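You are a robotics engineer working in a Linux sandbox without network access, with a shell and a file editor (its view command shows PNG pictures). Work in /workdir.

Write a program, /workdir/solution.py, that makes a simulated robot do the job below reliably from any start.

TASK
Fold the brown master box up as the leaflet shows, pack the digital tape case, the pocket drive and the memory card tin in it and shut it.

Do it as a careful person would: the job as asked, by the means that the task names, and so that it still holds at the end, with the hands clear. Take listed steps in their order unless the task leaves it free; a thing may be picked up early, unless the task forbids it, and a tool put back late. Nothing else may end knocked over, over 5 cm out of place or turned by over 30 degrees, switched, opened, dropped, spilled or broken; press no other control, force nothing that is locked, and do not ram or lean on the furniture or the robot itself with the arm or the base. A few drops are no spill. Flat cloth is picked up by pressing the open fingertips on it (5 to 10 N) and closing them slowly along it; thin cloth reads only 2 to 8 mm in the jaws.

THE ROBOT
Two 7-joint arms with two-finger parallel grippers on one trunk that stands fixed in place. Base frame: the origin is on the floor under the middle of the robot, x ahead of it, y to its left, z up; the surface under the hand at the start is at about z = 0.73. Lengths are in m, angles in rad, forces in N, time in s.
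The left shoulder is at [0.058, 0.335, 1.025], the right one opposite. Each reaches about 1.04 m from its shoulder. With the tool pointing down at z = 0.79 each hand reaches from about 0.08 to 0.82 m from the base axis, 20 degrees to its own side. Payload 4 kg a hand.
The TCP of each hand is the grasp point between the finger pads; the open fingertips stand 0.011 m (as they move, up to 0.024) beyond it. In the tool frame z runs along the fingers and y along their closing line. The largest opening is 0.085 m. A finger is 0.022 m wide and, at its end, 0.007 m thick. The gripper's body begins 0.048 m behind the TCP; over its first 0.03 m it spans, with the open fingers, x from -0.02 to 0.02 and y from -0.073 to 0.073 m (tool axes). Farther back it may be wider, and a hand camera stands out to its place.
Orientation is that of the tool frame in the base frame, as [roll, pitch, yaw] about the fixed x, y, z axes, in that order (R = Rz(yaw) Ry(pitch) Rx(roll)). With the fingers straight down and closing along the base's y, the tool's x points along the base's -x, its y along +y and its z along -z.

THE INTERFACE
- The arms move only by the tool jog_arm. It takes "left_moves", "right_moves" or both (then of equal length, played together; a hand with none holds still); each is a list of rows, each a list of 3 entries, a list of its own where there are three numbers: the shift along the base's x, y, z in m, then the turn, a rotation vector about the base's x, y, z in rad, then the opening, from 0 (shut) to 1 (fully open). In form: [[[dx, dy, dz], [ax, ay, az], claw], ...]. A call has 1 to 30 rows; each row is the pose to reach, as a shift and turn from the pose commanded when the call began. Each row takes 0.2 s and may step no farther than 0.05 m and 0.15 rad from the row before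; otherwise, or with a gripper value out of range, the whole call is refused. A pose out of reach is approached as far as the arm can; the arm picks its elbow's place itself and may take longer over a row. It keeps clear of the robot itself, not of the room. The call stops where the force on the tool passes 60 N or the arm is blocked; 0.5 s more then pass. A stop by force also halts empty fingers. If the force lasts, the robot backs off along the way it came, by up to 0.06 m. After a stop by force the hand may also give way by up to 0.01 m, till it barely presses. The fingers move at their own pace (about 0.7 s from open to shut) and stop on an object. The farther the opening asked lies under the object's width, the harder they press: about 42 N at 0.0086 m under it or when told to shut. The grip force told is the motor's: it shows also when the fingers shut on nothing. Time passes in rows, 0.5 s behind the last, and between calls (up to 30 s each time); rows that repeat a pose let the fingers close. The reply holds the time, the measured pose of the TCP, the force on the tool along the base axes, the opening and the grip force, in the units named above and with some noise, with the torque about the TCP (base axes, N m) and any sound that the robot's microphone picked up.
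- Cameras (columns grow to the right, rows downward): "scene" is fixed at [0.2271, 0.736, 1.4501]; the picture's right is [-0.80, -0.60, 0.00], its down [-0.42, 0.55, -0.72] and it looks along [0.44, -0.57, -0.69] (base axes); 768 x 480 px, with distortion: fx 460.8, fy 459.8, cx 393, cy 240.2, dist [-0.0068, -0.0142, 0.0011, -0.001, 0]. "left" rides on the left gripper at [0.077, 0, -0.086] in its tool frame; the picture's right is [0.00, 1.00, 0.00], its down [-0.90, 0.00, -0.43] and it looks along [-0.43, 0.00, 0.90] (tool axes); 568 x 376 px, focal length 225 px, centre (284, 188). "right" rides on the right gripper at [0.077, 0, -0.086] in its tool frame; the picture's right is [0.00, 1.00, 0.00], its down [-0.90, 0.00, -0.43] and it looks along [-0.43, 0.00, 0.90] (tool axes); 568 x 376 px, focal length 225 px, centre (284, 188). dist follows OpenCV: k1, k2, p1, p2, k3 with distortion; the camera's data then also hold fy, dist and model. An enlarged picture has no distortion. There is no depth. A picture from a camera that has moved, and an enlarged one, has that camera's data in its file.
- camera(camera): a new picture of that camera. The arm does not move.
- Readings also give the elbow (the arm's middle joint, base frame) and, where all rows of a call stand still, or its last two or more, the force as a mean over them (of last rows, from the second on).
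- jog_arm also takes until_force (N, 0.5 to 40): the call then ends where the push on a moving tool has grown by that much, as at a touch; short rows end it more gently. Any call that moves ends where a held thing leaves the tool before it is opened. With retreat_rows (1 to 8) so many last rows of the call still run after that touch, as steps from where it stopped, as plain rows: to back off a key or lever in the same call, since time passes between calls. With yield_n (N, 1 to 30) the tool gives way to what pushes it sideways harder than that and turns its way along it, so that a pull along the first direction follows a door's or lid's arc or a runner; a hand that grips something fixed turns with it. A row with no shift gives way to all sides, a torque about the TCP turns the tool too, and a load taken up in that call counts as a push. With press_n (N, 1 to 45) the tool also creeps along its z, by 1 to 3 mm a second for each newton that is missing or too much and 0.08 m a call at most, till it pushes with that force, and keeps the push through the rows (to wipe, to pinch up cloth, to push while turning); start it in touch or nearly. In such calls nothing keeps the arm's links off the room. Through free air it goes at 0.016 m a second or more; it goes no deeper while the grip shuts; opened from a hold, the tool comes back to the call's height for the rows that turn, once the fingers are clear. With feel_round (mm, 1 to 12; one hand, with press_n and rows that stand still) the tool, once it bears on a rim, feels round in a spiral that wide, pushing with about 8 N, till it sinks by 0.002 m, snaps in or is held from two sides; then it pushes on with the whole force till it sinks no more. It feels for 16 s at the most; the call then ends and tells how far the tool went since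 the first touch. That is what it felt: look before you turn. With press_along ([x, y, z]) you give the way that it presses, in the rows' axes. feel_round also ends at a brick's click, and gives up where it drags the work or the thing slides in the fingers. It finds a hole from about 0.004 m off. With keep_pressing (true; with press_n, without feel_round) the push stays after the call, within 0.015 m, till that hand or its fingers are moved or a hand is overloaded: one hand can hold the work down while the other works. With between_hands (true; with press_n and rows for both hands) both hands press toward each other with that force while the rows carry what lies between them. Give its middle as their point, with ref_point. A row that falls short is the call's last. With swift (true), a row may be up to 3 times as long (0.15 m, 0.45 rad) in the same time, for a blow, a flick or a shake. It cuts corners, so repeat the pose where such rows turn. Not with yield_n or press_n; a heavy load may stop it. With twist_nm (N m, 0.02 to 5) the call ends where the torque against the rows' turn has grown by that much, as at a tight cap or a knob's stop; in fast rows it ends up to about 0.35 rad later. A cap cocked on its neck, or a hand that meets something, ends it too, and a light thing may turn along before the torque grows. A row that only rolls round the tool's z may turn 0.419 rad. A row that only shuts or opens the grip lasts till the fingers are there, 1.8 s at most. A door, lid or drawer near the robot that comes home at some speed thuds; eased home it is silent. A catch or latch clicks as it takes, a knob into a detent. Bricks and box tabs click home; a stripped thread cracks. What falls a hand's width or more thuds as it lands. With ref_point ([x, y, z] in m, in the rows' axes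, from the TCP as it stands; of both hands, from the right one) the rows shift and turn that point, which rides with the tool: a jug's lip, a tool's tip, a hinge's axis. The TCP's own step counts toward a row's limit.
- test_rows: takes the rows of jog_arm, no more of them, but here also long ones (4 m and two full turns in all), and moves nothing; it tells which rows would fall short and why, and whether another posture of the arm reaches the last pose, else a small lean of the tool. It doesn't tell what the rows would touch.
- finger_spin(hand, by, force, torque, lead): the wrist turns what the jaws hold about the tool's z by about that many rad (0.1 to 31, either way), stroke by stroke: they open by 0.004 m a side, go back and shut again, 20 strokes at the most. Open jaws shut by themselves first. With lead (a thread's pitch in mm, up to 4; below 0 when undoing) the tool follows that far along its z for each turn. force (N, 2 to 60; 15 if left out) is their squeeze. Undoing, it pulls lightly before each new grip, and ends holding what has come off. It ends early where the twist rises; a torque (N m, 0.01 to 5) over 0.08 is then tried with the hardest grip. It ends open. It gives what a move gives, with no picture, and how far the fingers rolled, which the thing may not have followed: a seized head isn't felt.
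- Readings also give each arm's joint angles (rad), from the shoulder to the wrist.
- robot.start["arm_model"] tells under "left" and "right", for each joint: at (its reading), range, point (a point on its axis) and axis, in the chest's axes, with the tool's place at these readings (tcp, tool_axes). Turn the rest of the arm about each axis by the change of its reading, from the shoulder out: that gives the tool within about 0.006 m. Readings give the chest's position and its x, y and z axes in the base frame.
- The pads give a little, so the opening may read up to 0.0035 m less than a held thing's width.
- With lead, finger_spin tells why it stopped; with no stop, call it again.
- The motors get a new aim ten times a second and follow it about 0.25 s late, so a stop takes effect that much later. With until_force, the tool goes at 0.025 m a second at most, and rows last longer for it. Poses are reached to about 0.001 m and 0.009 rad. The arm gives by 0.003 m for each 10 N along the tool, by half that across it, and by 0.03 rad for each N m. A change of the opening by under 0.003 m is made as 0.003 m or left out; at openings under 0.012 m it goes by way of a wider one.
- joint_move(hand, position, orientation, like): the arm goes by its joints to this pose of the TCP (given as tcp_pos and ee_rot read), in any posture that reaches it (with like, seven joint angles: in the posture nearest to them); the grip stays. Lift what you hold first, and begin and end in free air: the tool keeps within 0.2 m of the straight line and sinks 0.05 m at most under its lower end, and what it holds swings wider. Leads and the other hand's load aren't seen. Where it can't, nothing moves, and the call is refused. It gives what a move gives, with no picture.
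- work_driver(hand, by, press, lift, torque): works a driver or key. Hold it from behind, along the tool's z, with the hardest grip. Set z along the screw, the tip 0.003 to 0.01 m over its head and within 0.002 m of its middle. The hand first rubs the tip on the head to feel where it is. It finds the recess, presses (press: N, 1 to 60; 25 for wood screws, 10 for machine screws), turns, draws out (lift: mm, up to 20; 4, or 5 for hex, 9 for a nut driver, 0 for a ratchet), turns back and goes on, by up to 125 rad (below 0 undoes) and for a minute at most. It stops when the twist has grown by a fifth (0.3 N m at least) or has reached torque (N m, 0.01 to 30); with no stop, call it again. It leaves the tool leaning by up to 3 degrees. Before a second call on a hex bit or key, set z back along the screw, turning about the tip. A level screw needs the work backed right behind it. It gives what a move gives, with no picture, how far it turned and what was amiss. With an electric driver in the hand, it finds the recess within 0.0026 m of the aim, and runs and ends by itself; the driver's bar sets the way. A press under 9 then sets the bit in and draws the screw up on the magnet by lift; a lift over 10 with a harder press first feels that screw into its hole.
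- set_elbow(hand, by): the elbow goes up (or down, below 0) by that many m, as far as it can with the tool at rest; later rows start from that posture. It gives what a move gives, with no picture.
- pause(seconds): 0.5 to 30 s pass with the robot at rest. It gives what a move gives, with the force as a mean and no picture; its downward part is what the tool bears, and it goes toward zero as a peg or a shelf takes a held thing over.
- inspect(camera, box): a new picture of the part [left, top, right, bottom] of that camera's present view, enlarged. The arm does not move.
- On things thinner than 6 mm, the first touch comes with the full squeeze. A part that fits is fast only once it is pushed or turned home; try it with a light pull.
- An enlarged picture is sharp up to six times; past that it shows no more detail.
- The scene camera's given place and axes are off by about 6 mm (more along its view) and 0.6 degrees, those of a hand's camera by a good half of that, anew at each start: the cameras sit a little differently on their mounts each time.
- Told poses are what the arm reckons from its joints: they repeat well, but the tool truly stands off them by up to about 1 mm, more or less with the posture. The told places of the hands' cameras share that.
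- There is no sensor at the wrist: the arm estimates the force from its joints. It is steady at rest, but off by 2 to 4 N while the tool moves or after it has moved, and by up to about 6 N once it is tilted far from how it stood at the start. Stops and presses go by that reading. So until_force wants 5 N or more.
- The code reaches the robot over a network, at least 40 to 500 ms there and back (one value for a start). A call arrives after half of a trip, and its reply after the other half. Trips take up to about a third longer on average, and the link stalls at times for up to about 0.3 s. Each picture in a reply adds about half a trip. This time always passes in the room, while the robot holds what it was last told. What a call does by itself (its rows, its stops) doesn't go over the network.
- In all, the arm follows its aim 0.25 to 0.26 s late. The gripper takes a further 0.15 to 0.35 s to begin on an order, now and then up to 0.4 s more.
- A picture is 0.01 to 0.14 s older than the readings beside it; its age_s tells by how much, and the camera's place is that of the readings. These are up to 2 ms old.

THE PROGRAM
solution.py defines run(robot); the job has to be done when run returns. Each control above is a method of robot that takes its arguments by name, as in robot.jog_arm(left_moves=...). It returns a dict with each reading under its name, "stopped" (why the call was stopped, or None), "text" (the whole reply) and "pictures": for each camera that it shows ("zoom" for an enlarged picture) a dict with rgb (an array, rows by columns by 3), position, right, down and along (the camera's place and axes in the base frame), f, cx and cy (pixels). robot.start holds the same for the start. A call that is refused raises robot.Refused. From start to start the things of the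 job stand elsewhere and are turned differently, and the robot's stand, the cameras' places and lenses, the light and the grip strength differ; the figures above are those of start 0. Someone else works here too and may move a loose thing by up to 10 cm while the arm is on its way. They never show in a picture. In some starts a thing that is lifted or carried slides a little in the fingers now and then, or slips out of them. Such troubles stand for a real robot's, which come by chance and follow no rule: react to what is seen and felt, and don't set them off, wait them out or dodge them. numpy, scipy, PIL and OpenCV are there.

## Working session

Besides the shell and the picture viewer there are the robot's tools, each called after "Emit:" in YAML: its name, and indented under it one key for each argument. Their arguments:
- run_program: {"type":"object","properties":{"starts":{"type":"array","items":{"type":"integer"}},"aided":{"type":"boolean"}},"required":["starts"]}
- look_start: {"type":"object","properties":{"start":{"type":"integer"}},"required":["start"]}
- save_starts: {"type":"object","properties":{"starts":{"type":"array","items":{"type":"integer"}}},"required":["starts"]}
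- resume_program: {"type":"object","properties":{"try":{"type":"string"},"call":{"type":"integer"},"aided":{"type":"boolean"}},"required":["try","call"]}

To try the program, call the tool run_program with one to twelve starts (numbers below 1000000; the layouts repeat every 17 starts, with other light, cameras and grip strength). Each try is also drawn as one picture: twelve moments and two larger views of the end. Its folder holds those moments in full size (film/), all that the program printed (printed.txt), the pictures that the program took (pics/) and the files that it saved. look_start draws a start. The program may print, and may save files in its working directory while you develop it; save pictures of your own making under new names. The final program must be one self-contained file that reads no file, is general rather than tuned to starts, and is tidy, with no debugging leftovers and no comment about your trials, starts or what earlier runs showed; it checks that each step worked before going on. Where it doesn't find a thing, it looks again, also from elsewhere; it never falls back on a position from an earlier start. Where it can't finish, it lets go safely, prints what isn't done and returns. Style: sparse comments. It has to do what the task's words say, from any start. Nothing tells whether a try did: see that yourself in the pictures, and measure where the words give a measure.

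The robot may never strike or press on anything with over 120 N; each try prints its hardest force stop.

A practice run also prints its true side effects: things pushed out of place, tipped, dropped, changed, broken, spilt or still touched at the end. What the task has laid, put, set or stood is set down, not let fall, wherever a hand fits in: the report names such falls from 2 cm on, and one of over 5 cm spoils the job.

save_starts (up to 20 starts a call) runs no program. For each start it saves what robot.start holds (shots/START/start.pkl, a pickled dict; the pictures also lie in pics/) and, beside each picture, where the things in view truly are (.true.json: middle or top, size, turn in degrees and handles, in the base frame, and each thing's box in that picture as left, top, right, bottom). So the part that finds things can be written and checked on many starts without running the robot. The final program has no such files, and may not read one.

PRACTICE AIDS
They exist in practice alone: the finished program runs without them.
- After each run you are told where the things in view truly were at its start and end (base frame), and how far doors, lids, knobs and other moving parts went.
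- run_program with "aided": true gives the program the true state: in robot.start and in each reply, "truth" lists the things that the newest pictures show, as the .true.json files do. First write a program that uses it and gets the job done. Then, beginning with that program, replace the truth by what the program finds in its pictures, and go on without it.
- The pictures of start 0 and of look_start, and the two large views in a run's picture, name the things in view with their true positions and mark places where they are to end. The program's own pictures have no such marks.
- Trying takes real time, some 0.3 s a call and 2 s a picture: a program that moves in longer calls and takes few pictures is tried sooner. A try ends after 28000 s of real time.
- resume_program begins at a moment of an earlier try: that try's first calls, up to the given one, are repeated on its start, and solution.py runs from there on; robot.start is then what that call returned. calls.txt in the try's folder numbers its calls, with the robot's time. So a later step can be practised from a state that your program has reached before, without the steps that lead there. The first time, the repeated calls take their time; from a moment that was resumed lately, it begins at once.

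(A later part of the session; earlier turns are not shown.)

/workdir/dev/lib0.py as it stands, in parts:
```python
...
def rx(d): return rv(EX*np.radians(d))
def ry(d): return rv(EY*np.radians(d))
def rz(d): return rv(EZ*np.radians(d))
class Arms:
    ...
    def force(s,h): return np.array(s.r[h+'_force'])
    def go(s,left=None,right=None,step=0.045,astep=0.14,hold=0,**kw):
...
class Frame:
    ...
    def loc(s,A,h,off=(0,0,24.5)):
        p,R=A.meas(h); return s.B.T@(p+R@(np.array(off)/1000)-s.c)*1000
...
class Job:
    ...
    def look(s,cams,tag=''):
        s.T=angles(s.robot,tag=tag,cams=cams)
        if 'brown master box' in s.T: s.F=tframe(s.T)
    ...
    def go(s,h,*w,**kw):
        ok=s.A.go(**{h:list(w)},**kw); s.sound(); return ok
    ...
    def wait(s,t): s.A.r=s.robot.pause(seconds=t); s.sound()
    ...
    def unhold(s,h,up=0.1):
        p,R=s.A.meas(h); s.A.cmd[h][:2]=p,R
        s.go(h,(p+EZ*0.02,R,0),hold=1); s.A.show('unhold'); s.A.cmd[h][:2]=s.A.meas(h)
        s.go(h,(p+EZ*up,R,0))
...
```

```bash
cd /workdir && tail -16 runs/029_start1/calls.txt | head -9; cat > dev/e14.py <<'E'
def run(robot):
    J=Job(robot); A=J.A; s=J; h='right'
    def at(y,z,t,w): return s.at([0,y,z],rx(t),w,1)
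    p,R,g=A.cmd[h]; A.cmd[h][0]=at(-80,21,0,7)[0]; A.cmd[h][2]=7/85
    for z in (18,15,12,9):
        s.go(h,at(-80,z,0,7),step=0.003,hold=2); print(z,A.force(h),A.r['right_gripper_width'],s.F.loc(A,h)); s.look([h,'left'])
    s.wait(3)
    s.go(h,at(-68,21,0,30),step=0.004,hold=3); s.go(h,at(-68,100,0,30)); s.look([h,'left'],'free')
    J.unhold('left')
    J.look(['left','right','scene'],'end'); J.wait(0.5)
E
cat dev/lib0.py dev/lib1.py dev/e14.py > solution.py
```

```text
118 238.8 s camera
119 239.1 s camera
120 241.8 s jog_arm
121 242.0 s camera
122 242.3 s camera
123 246.1 s pause
124 248.5 s jog_arm
125 249.7 s jog_arm
126 249.9 s camera
```

Emit:
resume_program:
  try: "029_start1"
  call: 120
  aided: true

```text
start 1: the program ran to its end; ended at 263 s after 26 calls; force stops 0; side effects: none; picture: runs/030_start1/film.png
truly, at the start (base frame, m): brown master box middle [0.62, 0.192, 0.731], turned 1.0 degrees; digital tape case middle [0.686, -0.133, 0.747], turned -92.0 degrees; brown master box inside top [0.62, 0.193, 0.733], turned 1.0 degrees; pocket drive middle [0.598, -0.129, 0.747], turned -92.0 degrees; memory card tin middle [0.51, -0.125, 0.747], turned -92.0 degrees; brown master box left side middle [0.497, 0.189, 0.731], turned to 0.0 degrees (shut 90.0, open 0.0); brown master box left back ear middle [0.495, 0.302, 0.731], turned to 0.0 degrees (shut 90.0, open 0.0); brown master box left front ear middle [0.499, 0.077, 0.731], turned to -0.0 degrees (shut 90.0, open 0.0); brown master box back wall middle [0.618, 0.305, 0.731], turned to -0.0 degrees (shut 90.0, open 0.0); brown master box front wall middle [0.622, 0.078, 0.731], turned to -0.0 degrees (shut 90.0, open 0.0); masters board middle [0.598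, -0.129, 0.734], turned -92.0 degrees; brown master box wall top middle [0.623, 0.049, 0.731], turned to -0.0 degrees (shut 90.0, open 0.0); brown master box left lid wing middle [0.504, 0.414, 0.731], turned to 0.0 degrees (shut 90.0, open 0.0); brown master box inner wall middle [0.623, 0.019, 0.731], turned to -0.0 degrees (shut 90.0, open 0.0); brown master box right side middle [0.743, 0.194, 0.731], turned to 0.0 degrees (shut 90.0, open 0.0); brown master box lid middle [0.616, 0.413, 0.731], turned to 0.0 degrees (shut 90.0, open 0.0)
truly, at the end (base frame, m): brown master box middle [0.514, 0.191, 0.732], turned -1.0 degrees; digital tape case middle [0.686, -0.133, 0.747], turned -92.0 degrees; brown master box inside top [0.514, 0.193, 0.733], turned -1.0 degrees; pocket drive middle [0.598, -0.129, 0.747], turned -92.0 degrees; memory card tin middle [0.51, -0.125, 0.747], turned -92.0 degrees; brown master box inner wall middle [0.512, 0.094, 0.791], turned to 69.7 degrees (shut 90.0, open 0.0); brown master box wall top middle [0.512, 0.071, 0.777], turned to 33.7 degrees (shut 90.0, open 0.0); brown master box front wall middle [0.512, 0.088, 0.752], turned to 51.6 degrees (shut 90.0, open 0.0); brown master box right front ear middle [0.583, 0.104, 0.761], turned to 83.6 degrees (shut 90.0, open 0.0); brown master box right back ear middle [0.585, 0.276, 0.761], turned to 84.0 degrees (shut 90.0, open 0.0); brown master box left front ear middle [0.442, 0.105, 0.761], turned to 82.5 degrees (shut 90.0, open 0.0); brown master box left back ear middle [0.444, 0.278, 0.761], turned to 84.3 degrees (shut 90.0, open 0.0); brown master box back wall middle [0.515, 0.304, 0.732], turned to 0.0 degrees (shut 90.0, open 0.0); brown master box right side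 middle [0.613, 0.19, 0.758], turned to 83.1 degrees (shut 90.0, open 0.0); brown master box left side middle [0.414, 0.192, 0.758], turned to 83.8 degrees (shut 90.0, open 0.0); brown master box lid middle [0.516, 0.412, 0.732], turned to -0.0 degrees (shut 90.0, open 0.0)
truly, parts that move: brown master box left side turns from 90 (shut) to 0 (open) degrees: 0 at the start, 0 to 141.9 on the way, 83.8 at the end; brown master box left back ear turns from 90 (shut) to 0 (open) degrees: 0 at the start, -15.1 to 143.2 on the way, 84.3 at the end; brown master box left front ear turns from 90 (shut) to 0 (open) degrees: -0 at the start, -15.1 to 139.9 on the way, 82.5 at the end; brown master box back wall turns from 90 (shut) to 0 (open) degrees: -0 at the start, -0.3 to -0 on the way, 0 at the end; brown master box front wall turns from 90 (shut) to 0 (open) degrees: -0 at the start, -0.1 to 91.4 on the way, 51.6 at the end; brown master box wall top turns from 90 (shut) to 0 (open) degrees: -0 at the start, -0.1 to 60.7 on the way, 33.7 at the end; brown master box left lid wing turns from 90 (shut) to 0 (open) degrees: 0 at the start, 0 to 0 on the way, 0 at the end; brown master box inner wall turns from 90 (shut) to 0 (open) degrees: -0 at the start, -1.1 to 122 on the way, 69.7 at the end
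start [0.515, 0.19] -1.0  FW=90 IW=121 LBE=84 LFE=90 LS=88 RBE=84 RFE=90 RS=88 WT=58
18 [ 1.4 -2.5 10.6] 0.0092 [  1.8 -83.4  24.3]
 [0.515, 0.19] -1.0  FW=90 IW=119 LBE=84 LFE=90 LS=88 RBE=84 RFE=90 RS=88 WT=60
15 [ 1.4 -2.5 11.3] 0.0092 [  1.6 -83.5  21.8]
 [0.515, 0.19] -1.0  FW=90 IW=119 LBE=84 LFE=90 LS=88 RBE=84 RFE=90 RS=88 WT=60
12 [ 1.3 -2.7 11.4] 0.0092 [  1.9 -83.3  18.7]
 [0.515, 0.19] -1.0  FW=90 IW=119 LBE=84 LFE=90 LS=88 RBE=84 RFE=90 RS=88 WT=60
9 [ 1.4 -3.  11.1] 0.0092 [  2.2 -83.4  15.8]
 [0.515, 0.19] -1.0  FW=90 IW=119 LBE=84 LFE=90 LS=88 RBE=84 RFE=90 RS=88 WT=61
free [0.515, 0.19] -1.0  FW=52 IW=70 LBE=84 LFE=82 LS=84 RBE=84 RFE=84 RS=83 WT=34
end [0.514, 0.191] -1.0  FW=52 IW=70 LBE=84 LFE=82 LS=84 RBE=84 RFE=84 RS=83 WT=34
```

```bash
cd /workdir && cat > dev/e14.py <<'E'
def run(robot):
    J=Job(robot); A=J.A; s=J; h='right'
    def at(y,z,t,w,x=0): return s.at([x,y,z],rx(t),w,1)
    A.cmd[h][2]=7/85
    s.go(h,(None,None,10/85),hold=3)
    s.go(h,at(-78.2,24,0,10,25),step=0.01,hold=1); s.look([h],'right set'); print(A.force(h))
    J.unhold('left'); s.look(['left'],'unheld')
    R=ry(-15)@rx(-25)@rz(270)
    s.go('left',s.at([-50,40,100],rx(-25)@rz(225)),s.at([-60,-70,95],R),s.at([-60,-82,68],R),hold=1); s.look(['left'],'over')
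    for z in (60,56,52,48,44):
        s.go('left',s.at([-60,-82,z],R),step=0.003,hold=1); print(z,A.force('left'),A.force(h),A.r['right_gripper_width'],s.F.loc(A,'left')); s.look([h,'left'])
    s.wait(3)
    s.go(h,at(-68,24,0,30,25),step=0.004,hold=3); s.go(h,at(-68,100,0,30,25)); s.look([h,'left'],'right free')
    s.go('left',s.at([-60,-70,95],R),s.at([-60,40,150],R))
    J.look(['left','right','scene'],'end'); J.wait(0.5)
E
cat dev/lib0.py dev/lib1.py dev/e14.py > solution.py
```

```text
(no output)
```

Emit:
resume_program:
  try: "029_start1"
  call: 120
  aided: true

```text
start 1: the program ran to its end; ended at 276 s after 36 calls; force stops 0; side effects: none; picture: runs/031_start1/film.png
truly, at the start (base frame, m): brown master box middle [0.62, 0.192, 0.731], turned 1.0 degrees; digital tape case middle [0.686, -0.133, 0.747], turned -92.0 degrees; brown master box inside top [0.62, 0.193, 0.733], turned 1.0 degrees; pocket drive middle [0.598, -0.129, 0.747], turned -92.0 degrees; memory card tin middle [0.51, -0.125, 0.747], turned -92.0 degrees; brown master box left side middle [0.497, 0.189, 0.731], turned to 0.0 degrees (shut 90.0, open 0.0); brown master box left back ear middle [0.495, 0.302, 0.731], turned to 0.0 degrees (shut 90.0, open 0.0); brown master box left front ear middle [0.499, 0.077, 0.731], turned to -0.0 degrees (shut 90.0, open 0.0); brown master box back wall middle [0.618, 0.305, 0.731], turned to -0.0 degrees (shut 90.0, open 0.0); brown master box front wall middle [0.622, 0.078, 0.731], turned to -0.0 degrees (shut 90.0, open 0.0); masters board middle [0.598, -0.129, 0.734], turned -92.0 degrees; brown master box wall top middle [0.623, 0.049, 0.731], turned to -0.0 degrees (shut 90.0, open 0.0);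 brown master box left lid wing middle [0.504, 0.414, 0.731], turned to 0.0 degrees (shut 90.0, open 0.0); brown master box inner wall middle [0.623, 0.019, 0.731], turned to -0.0 degrees (shut 90.0, open 0.0); brown master box right side middle [0.743, 0.194, 0.731], turned to 0.0 degrees (shut 90.0, open 0.0); brown master box lid middle [0.616, 0.413, 0.731], turned to 0.0 degrees (shut 90.0, open 0.0)
truly, at the end (base frame, m): brown master box middle [0.52, 0.186, 0.732], turned 0.0 degrees; digital tape case middle [0.686, -0.133, 0.747], turned -92.0 degrees; brown master box inside top [0.52, 0.188, 0.733], turned 0.0 degrees; pocket drive middle [0.598, -0.129, 0.747], turned -92.0 degrees; memory card tin middle [0.51, -0.125, 0.747], turned -92.0 degrees; brown master box inner wall middle [0.52, 0.092, 0.788], turned to 70.9 degrees (shut 90.0, open 0.0); brown master box wall top middle [0.52, 0.067, 0.777], turned to 38.5 degrees (shut 90.0, open 0.0); brown master box right front ear middle [0.59, 0.1, 0.761], turned to 83.7 degrees (shut 90.0, open 0.0); brown master box front wall middle [0.52, 0.083, 0.752], turned to 51.7 degrees (shut 90.0, open 0.0); brown master box left front ear middle [0.449, 0.099, 0.761], turned to 82.6 degrees (shut 90.0, open 0.0); brown master box right side middle [0.619, 0.186, 0.758], turned to 83.1 degrees (shut 90.0, open 0.0); brown master box left back ear middle [0.45, 0.273, 0.761], turned to 84.2 degrees (shut 90.0, open 0.0); brown master box left side middle [0.42, 0.187, 0.758], turned to 83.9 degrees (shut 90.0, open 0.0); brown master box back wall middle [0.52, 0.3, 0.732], turned to 0.0 degrees (shut 90.0, open 0.0); brown master box right back ear middle [0.591, 0.273, 0.761], turned to 83.9 degrees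 (shut 90.0, open 0.0); brown master box left lid wing middle [0.407, 0.411, 0.732], turned to 0.0 degrees (shut 90.0, open 0.0)
truly, parts that move: brown master box left side turns from 90 (shut) to 0 (open) degrees: 0 at the start, 0 to 88.3 on the way, 83.9 at the end; brown master box left back ear turns from 90 (shut) to 0 (open) degrees: 0 at the start, 0 to 84.3 on the way, 84.2 at the end; brown master box left front ear turns from 90 (shut) to 0 (open) degrees: -0 at the start, -0 to 90 on the way, 82.6 at the end; brown master box back wall turns from 90 (shut) to 0 (open) degrees: -0 at the start, -0.9 to -0 on the way, 0 at the end; brown master box front wall turns from 90 (shut) to 0 (open) degrees: -0 at the start, -0 to 90.5 on the way, 51.7 at the end; brown master box wall top turns from 90 (shut) to 0 (open) degrees: -0 at the start, -0 to 69.8 on the way, 38.5 at the end; brown master box left lid wing turns from 90 (shut) to 0 (open) degrees: 0 at the start, 0 to 0 on the way, 0 at the end; brown master box inner wall turns from 90 (shut) to 0 (open) degrees: -0 at the start, -0 to 122 on the way, 70.9 at the end
start [0.515, 0.19] -1.0  FW=90 IW=121 LBE=84 LFE=90 LS=88 RBE=84 RFE=90 RS=88 WT=58
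right set [0.516, 0.19] 0.0  FW=90 IW=121 LBE=84 LFE=90 LS=88 RBE=84 RFE=90 RS=88 WT=56
[-4.1  3.2  0.2]
unheld [0.519, 0.188] -1.0  FW=90 IW=120 LBE=84 LS=88 RBE=84 RFE=90 RS=88 WT=56
over [0.519, 0.187] 0.0  FW=90 IW=120 LBE=84 LFE=90 LS=88 RBE=84 RS=88 WT=56
60 [0.6 3.6 2.3] [ 0.4 -3.5 -0.6] 0.0112 [-59.6 -82.   59.7]
 [0.519, 0.187] 0.0  FW=90 IW=120 LBE=84 LFE=90 LS=88 RBE=84 RS=88 WT=56
56 [-0.3  4.5 10.5] [ 0.7 -3.3 -0.8] 0.0112 [-59.5 -82.1  59. ]
 [0.519, 0.187] 0.0  FW=90 IW=120 LBE=84 LFE=90 LS=88 RBE=84 RS=88 WT=57
52 [-1.2  3.3 17.5] [ 0.7 -3.3 -0.7] 0.0112 [-59.4 -82.2  58.7]
 [0.519, 0.187] 0.0  FW=90 IW=119 LBE=84 LFE=90 LS=88 RBE=84 RS=88 WT=58
48 [-1.   5.6 26. ] [ 0.9 -3.1 -0.8] 0.0108 [-59.4 -82.   57.5]
 [0.519, 0.187] 0.0  FW=90 IW=108 LBE=84 LFE=90 LS=88 RBE=84 RS=88 WT=70
44 [-2.7  6.8 34.6] [ 1.2 -3.1 -0.7] 0.0108 [-59.2 -82.3  57.5]
 [0.52, 0.187] 0.0  FW=90 IW=108 LBE=84 LFE=90 LS=88 RBE=84 RS=88 WT=70
right free [0.52, 0.186] 0.0 1 FW=90 IW=108 LBE=84 LFE=90 LS=88 RBE=84 RS=88 WT=70
end [0.52, 0.186] 0.0  FW=52 IW=71 LBE=84 LFE=83 LS=84 RBE=84 RFE=84 RS=83 WT=38
```

```bash
cd /workdir && sed -i 's/s.go(h,at(-78.2,24,0,10,25),step=0.01,hold=1); s.look/s.go(h,at(-78.2,14,0,10,25),step=0.01,hold=1); s.go(h,at(-79.7,14,0,7,25),hold=4); s.look/' dev/e14.py && cat dev/lib0.py dev/lib1.py dev/e14.py > solution.py
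```

```text
(no output)
```

Emit:
resume_program:
  try: "029_start1"
  call: 120
  aided: true

```text
start 1: the program ran to its end; ended at 278 s after 37 calls; force stops 0; side effects: none; picture: runs/032_start1/film.png
truly, at the start (base frame, m): brown master box middle [0.62, 0.192, 0.731], turned 1.0 degrees; digital tape case middle [0.686, -0.133, 0.747], turned -92.0 degrees; brown master box inside top [0.62, 0.193, 0.733], turned 1.0 degrees; pocket drive middle [0.598, -0.129, 0.747], turned -92.0 degrees; memory card tin middle [0.51, -0.125, 0.747], turned -92.0 degrees; brown master box left side middle [0.497, 0.189, 0.731], turned to 0.0 degrees (shut 90.0, open 0.0); brown master box left back ear middle [0.495, 0.302, 0.731], turned to 0.0 degrees (shut 90.0, open 0.0); brown master box left front ear middle [0.499, 0.077, 0.731], turned to -0.0 degrees (shut 90.0, open 0.0); brown master box back wall middle [0.618, 0.305, 0.731], turned to -0.0 degrees (shut 90.0, open 0.0); brown master box front wall middle [0.622, 0.078, 0.731], turned to -0.0 degrees (shut 90.0, open 0.0); masters board middle [0.598, -0.129, 0.734], turned -92.0 degrees; brown master box wall top middle [0.623, 0.049, 0.731], turned to -0.0 degrees (shut 90.0, open 0.0); brown master box left lid wing middle [0.504, 0.414, 0.731], turned to 0.0 degrees (shut 90.0, open 0.0); brown master box inner wall middle [0.623, 0.019, 0.731], turned to -0.0 degrees (shut 90.0, open 0.0); brown master box right side middle [0.743, 0.194, 0.731], turned to 0.0 degrees (shut 90.0, open 0.0); brown master box lid middle [0.616, 0.413, 0.731], turned to 0.0 degrees (shut 90.0, open 0.0)
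truly, at the end (base frame, m): brown master box middle [0.518, 0.187, 0.732], turned 0.0 degrees; digital tape case middle [0.686, -0.133, 0.747], turned -92.0 degrees; brown master box inside top [0.518, 0.189, 0.733], turned 0.0 degrees; pocket drive middle [0.598, -0.129, 0.747], turned -92.0 degrees; memory card tin middle [0.51, -0.125, 0.747], turned -92.0 degrees; brown master box wall top middle [0.517, 0.103, 0.785], turned to 83.9 degrees (shut 90.0, open 0.0); brown master box inner wall middle [0.517, 0.107, 0.759], turned to 95.3 degrees (shut 90.0, open 0.0); brown master box front wall middle [0.517, 0.1, 0.758], turned to 89.5 degrees (shut 90.0, open 0.0); brown master box left front ear middle [0.45, 0.103, 0.759], turned to 89.6 degrees (shut 90.0, open 0.0); brown master box right side middle [0.615, 0.187, 0.758], turned to 88.9 degrees (shut 90.0, open 0.0); brown master box left back ear middle [0.45, 0.273, 0.759], turned to 84.2 degrees (shut 90.0, open 0.0); brown master box left side middle [0.42, 0.187, 0.758], turned to 88.9 degrees (shut 90.0, open 0.0); brown master box back wall middle [0.518, 0.3, 0.732], turned to -0.0 degrees (shut 90.0, open 0.0); brown master box right back ear middle [0.585, 0.273, 0.759], turned to 83.9 degrees (shut 90.0, open 0.0); brown master box left lid wing middle [0.405, 0.412, 0.732], turned to 0.0 degrees (shut 90.0, open 0.0); brown master box lid middle [0.518, 0.408, 0.731], turned to 0.0 degrees (shut 90.0, open 0.0)
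truly, parts that move: brown master box left side turns from 90 (shut) to 0 (open) degrees: 0 at the start, 0 to 88.9 on the way, 88.9 at the end; brown master box left back ear turns from 90 (shut) to 0 (open) degrees: 0 at the start, 0 to 84.3 on the way, 84.2 at the end; brown master box left front ear turns from 90 (shut) to 0 (open) degrees: -0 at the start, -0 to 90 on the way, 89.6 at the end; brown master box back wall turns from 90 (shut) to 0 (open) degrees: -0 at the start, -1.3 to -0 on the way, -0 at the end; brown master box front wall turns from 90 (shut) to 0 (open) degrees: -0 at the start, -0 to 90.5 on the way, 89.5 at the end; brown master box wall top turns from 90 (shut) to 0 (open) degrees: -0 at the start, -0 to 83.9 on the way, 83.9 at the end; brown master box left lid wing turns from 90 (shut) to 0 (open) degrees: 0 at the start, 0 to 0 on the way, 0 at the end; brown master box inner wall turns from 90 (shut) to 0 (open) degrees: -0 at the start, -0 to 122 on the way, 95.3 at the end
start [0.515, 0.19] -1.0  FW=90 IW=121 LBE=84 LFE=90 LS=88 RBE=84 RFE=90 RS=88 WT=58
right set [0.515, 0.19] -1.0  FW=90 IW=120 LBE=84 LFE=90 LS=88 RBE=84 RFE=90 RS=88 WT=60
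[-3.1  2.5  1.1]
unheld [0.517, 0.189] -1.0  FW=90 IW=119 LBE=84 LS=88 RBE=84 RFE=90 RS=88 WT=60
over [0.517, 0.188] 0.0  FW=90 IW=119 LBE=84 LFE=90 LS=88 RBE=84 RS=88 WT=60
60 [1.  3.  2.7] [ 1.1 -3.2  1.3] 0.0092 [-60.2 -80.3  60.6]
 [0.517, 0.187] 0.0  FW=90 IW=119 LBE=84 LFE=90 LS=88 RBE=84 RS=88 WT=60
56 [-0.8  3.7  8.7] [ 1.3 -2.9  1.1] 0.0092 [-60.4 -81.   58.3]
 [0.517, 0.187] 0.0  FW=90 IW=119 LBE=84 LFE=90 LS=88 RBE=84 RS=88 WT=61
52 [-2.   5.1 16. ] [ 1.4 -2.9  1. ] 0.0092 [-60.3 -81.2  58. ]
 [0.517, 0.187] 0.0  FW=90 IW=119 LBE=84 LFE=90 LS=88 RBE=84 RS=88 WT=61
48 [-3.3  6.6 26. ] [ 1.8 -2.7  0.7] 0.0092 [-60.3 -81.3  57.8]
 [0.517, 0.187] 0.0  FW=90 IW=117 LBE=84 LFE=90 LS=88 RBE=84 RS=88 WT=63
  SOUND heard click, click
44 [-2.7  7.2 33.2] [ 2.  -2.6  0.3] 0.0096 [-60.2 -80.9  56. ]
 [0.517, 0.187] 0.0  FW=90 IW=100 LBE=84 LFE=90 LS=89 RBE=84 RS=89 WT=80
right free [0.517, 0.187] 0.0 1 BW=-1 FW=90 IW=96 LBE=84 LFE=90 LS=89 RBE=84 RS=89 WT=84
end [0.518, 0.187] 0.0  FW=90 IW=95 LBE=84 LFE=90 LS=89 RBE=84 RS=89 WT=84
```

```bash
cd /workdir; ls; ls dev; cat dev/lib0.py
```

```text
dev
pics
runs
shots
solution.py
start0
v
e1.py
e10.py
e11.py
e12.py
e13.py
e14.py
e2.py
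e3.py
e4.py
e5.py
e6.py
e7.py
e8.py
e9.py
lay.py
lib0.py
lib1.py
mont.py
util.py
import numpy as np, cv2, time, json
from scipy.spatial.transform import Rotation as Rot
np.set_printoptions(precision=1, suppress=True, linewidth=160)
EX,EY,EZ=np.eye(3)
DOWN=np.diag([-1.,1.,-1.])
def rv(v): return Rot.from_rotvec(v).as_matrix()
def rlog(R): return Rot.from_matrix(R).as_rotvec()
def rx(d): return rv(EX*np.radians(d))
def ry(d): return rv(EY*np.radians(d))
def rz(d): return rv(EZ*np.radians(d))
class Arms:
    def __init__(s,robot):
        s.robot=robot; s.r=robot.start; s.cmd={}
        for h in ('left','right'):
            p,R=s.meas(h); s.cmd[h]=[p,R,float(np.clip(s.r[h+'_gripper_width']/0.085,0,1))]
    def meas(s,h):
        return np.array(s.r[h+'_tcp_pos']),Rot.from_euler('xyz',s.r[h+'_ee_rot']).as_matrix()
    def force(s,h): return np.array(s.r[h+'_force'])
    def go(s,left=None,right=None,step=0.045,astep=0.14,hold=0,**kw):
        paths={h:w for h,w in (('left',left),('right',right)) if w}
        n=max(len(w) for w in paths.values())
        rows={h:[] for h in paths}; cur={h:list(s.cmd[h]) for h in paths}
        for i in range(n):
            tg={}
            for h,w in paths.items():
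                t=w[min(i,len(w)-1)]
                tg[h]=[np.array(t[0],float) if t[0] is not None else cur[h][0], t[1] if t[1] is not None else cur[h][1], t[2] if len(t)>2 and t[2] is not None else cur[h][2]]
            k=max(1,*[int(np.ceil(max(np.linalg.norm(tg[h][0]-cur[h][0])/step,np.linalg.norm(rlog(tg[h][1]@cur[h][1].T))/astep)-1e-6)) for h in paths])
            for h in paths:
                w=rlog(tg[h][1]@cur[h][1].T)
                for j in range(1,k+1):
                    f=j/k
                    rows[h].append([cur[h][0]+(tg[h][0]-cur[h][0])*f, rv(w*f)@cur[h][1], cur[h][2]+(tg[h][2]-cur[h][2])*f])
                cur[h]=tg[h]
        for h in paths: rows[h]+=[rows[h][-1]]*hold
        N=len(next(iter(rows.values()))); i=0
        while i<N:
            m=min(30,N-i)
            for h in paths:
                for j in range(m):
                    if np.linalg.norm(rlog(rows[h][i+j][1]@s.cmd[h][1].T))>2.8: m=j; break
            a={h+'_moves':[[(p-s.cmd[h][0]).tolist(),rlog(R@s.cmd[h][1].T).tolist(),float(np.clip(g,0,1))] for p,R,g in rows[h][i:i+m]] for h in paths}
            s.r=s.robot.jog_arm(**a,**kw)
            for h in paths: s.cmd[h]=list(rows[h][i+m-1])
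            short=[k+': '+str(v) for k,v in s.r.items() if 'reach' in k or 'short' in k]
            if s.r['stopped'] or short:
                if short or 'as was asked' not in s.r['stopped']: print('STOPPED',(s.r['stopped'] or '')[:200],short)
                for h in paths: s.cmd[h][:2]=s.meas(h)
                return False
            i+=m
        return True
    def show(s,tag=''):
        o=[]
        for h in ('left','right'):
            p,R=s.meas(h)
            o.append(f"{h[0]} p={p*1000} e={(p-s.cmd[h][0])*1000} ea={np.degrees(np.linalg.norm(rlog(R@s.cmd[h][1].T))):.1f} F={s.force(h)} w={s.r[h+'_gripper_width']}")
        print(tag,'t',s.r['time_s'],' | '.join(o))
def things(r): return {t['name'].replace('brown master box ',''):t for t in r.get('truth',[])}

def angles(robot,cam='scene',tag=''):
    r=robot.camera(camera=cam); T=things(r)
    b=T.get('brown master box',{})
    print(tag,'box',b.get('centre'),b.get('yaw'),b.get('tilt'),{k:v['now'] for k,v in T.items() if 'now' in v and abs(v['now'])>0.9})
    return T
TIP=0.0245
class Frame:
    def __init__(s,c,yaw): s.c=np.array([c[0],c[1],0.73]); s.B=rz(yaw); s.yaw=yaw
    def P(s,p): return s.c+s.B@(np.array(p,float)/1000)
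    def tip(s,p,R,g=0,off=(0,0,24.5)):
        R=s.B@R@DOWN
        return (s.P(p)-R@(np.array(off)/1000),R,g)
    def loc(s,A,h,off=(0,0,24.5)):
        p,R=A.meas(h); return s.B.T@(p+R@(np.array(off)/1000)-s.c)*1000
def tframe(T):
    b=T['brown master box']; return Frame(b['centre'],b['yaw'])
def tipz(w): return 24.2-(56.87-np.sqrt(57.15**2-(w/2-5.7)**2))
PIV={'left side':(-96.5,0),'right side':(96.5,0),'back wall':(0,86.5),'front wall':(0,-86.5)}
def tframe(T,old=None):
    b=T['brown master box']; c=np.array(b['centre'][:2]); yaw=b['yaw']
    ks=[k for k in PIV if k in T]
    if len(ks)>=2:
        P=np.array([T[k]['pivot'][:2] for k in ks]+[c]); Q=np.array([PIV[k] for k in ks]+[(0,0)])/1000
        p=P-P.mean(0); q=Q-Q.mean(0); yaw=np.degrees(np.arctan2((q[:,0]*p[:,1]-q[:,1]*p[:,0]).sum(),(p*q).sum()))
        c=P.mean(0)-rz(yaw)[:2,:2]@Q.mean(0)
    return Frame(c,yaw)
def angles(robot,cam='scene',tag='',cams=None):
    T={}
    for cam in cams or [cam]: T.update(things(robot.camera(camera=cam)))
    b=T.get('brown master box',{})
    print(tag,b.get('centre',[0])[:2],b.get('yaw'),b.get('tilt') or '',' '.join(''.join(w[0] for w in k.split()).upper()+'=%.0f'%v['now'] for k,v in sorted(T.items()) if 'now' in v and abs(v['now'])>0.9))
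    return T
SH={'left':np.array([0.058,0.335,1.025]),'right':np.array([0.058,-0.335,1.025])}
class Job:
    def __init__(s,robot):
        s.robot=robot; s.A=Arms(robot); s.look(['scene','left','right'],'start')
    def look(s,cams,tag=''):
        s.T=angles(s.robot,tag=tag,cams=cams)
        if 'brown master box' in s.T: s.F=tframe(s.T)
    def at(s,p,R,w=0,side=0,dx=0): return s.F.tip(p,R,w/85,(dx,side*w/2,tipz(w)))
    def go(s,h,*w,**kw):
        ok=s.A.go(**{h:list(w)},**kw); s.sound(); return ok
    def sound(s):
        for k,v in s.A.r.items():
            if 'sound' in k or 'hear' in k: print('  SOUND',k,v)
    def wait(s,t): s.A.r=s.robot.pause(seconds=t); s.sound()
    def spin(s,h,R,via):
        p,R0,g=s.A.cmd[h]
        s.go(h,*[(p,s.F.B@rz(a)@DOWN,g) for a in via],(p,s.F.B@R@DOWN,g))
    def hold(s,h,xy,R,n=30):
        s.go(h,s.at([*xy,110],R),s.at([*xy,10],R),hold=1)
        d=SH[h]-s.F.P([*xy,0]); d[2]=0; d=0.25*d/np.linalg.norm(d)-EZ; d/=np.linalg.norm(d)
        s.go(h,(None,None,0),hold=6,press_n=n,press_along=d.tolist(),keep_pressing=True); s.hp=s.A.meas(h)
        print('hold',h,s.A.force(h))
    def unhold(s,h,up=0.1):
        p,R=s.A.meas(h); s.A.cmd[h][:2]=p,R
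        s.go(h,(p+EZ*0.02,R,0),hold=1); s.A.show('unhold'); s.A.cmd[h][:2]=s.A.meas(h)
        s.go(h,(p+EZ*up,R,0))
    def side(s,sg,Y=45,top=135):
        R=ry(8*sg)@rz(270); fin=sg; h='left'
        at=lambda x,z: s.at([sg*x,Y,z],R,85,fin)
        s.go(h,at(160,90)); s.look([h]); s.go(h,at(160,8),hold=1)
        s.go(h,at(160,-5),until_force=5); z0=s.F.loc(s.A,h,(0,fin*42.5,tipz(85)))[2]+0.2
        s.go(h,at(152,z0),at(138,z0),step=0.005,hold=1); print('hook',z0,s.A.force(h))
        w=[]
        for a in list(range(3,46,3))+list(range(50,top+1,5)):
            r=np.radians(a); k=np.interp(a,[30,60],[11,0]); L=np.interp(a,[45,90],[52.5,44])
            if a<=90: x=96.5+52.5*np.cos(r)+1.5*np.sin(r)*(a>45)-k; z=z0+L*np.sin(r)
            else: x=96.5+44*np.cos(r)+1.5*np.sin(r); z=1.5+44*np.sin(r)-1.5*np.cos(r)
            w.append(at(x,z))
        s.go(h,*w); s.wait(7); s.look([h],'bent')
        s.go(h,at(85,50),at(115,50),at(115,90))
    def ear(s,sx,sy,w1=22):
        R=rz(270); h='left'; z=25
        at=lambda x,y,z,w=46: s.at([sx*x,sy*y,z],R,w)
        s.go(h,at(160,113,90),hold=1); s.look([h]); s.go(h,at(160,113,z))
        s.go(h,at(87.5,113,z),at(87.5,62.5,z),step=0.01)
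        s.go(h,at(87.5,62.5,z,w1),hold=2); s.wait(6); s.look([h],'bent')
        s.go(h,at(87.5,62.5,z),hold=1); s.go(h,at(87.5,113,z),at(87.5,113,90),step=0.02)
def zoom_at(robot,A,h,P,half=30):
    p,R=A.meas(h); d=R.T@(P-p)-np.array([0.077,0,-0.086])
    z=d@[-0.4313,0,0.9022]; u=284+225.2*d[1]/z; v=188+225.2*(d@[-0.9022,0,-0.4313])/z
    return robot.inspect(camera=h,box=[int(u-half*1.5),int(v-half),int(u+half*1.5),int(v+half)])
```

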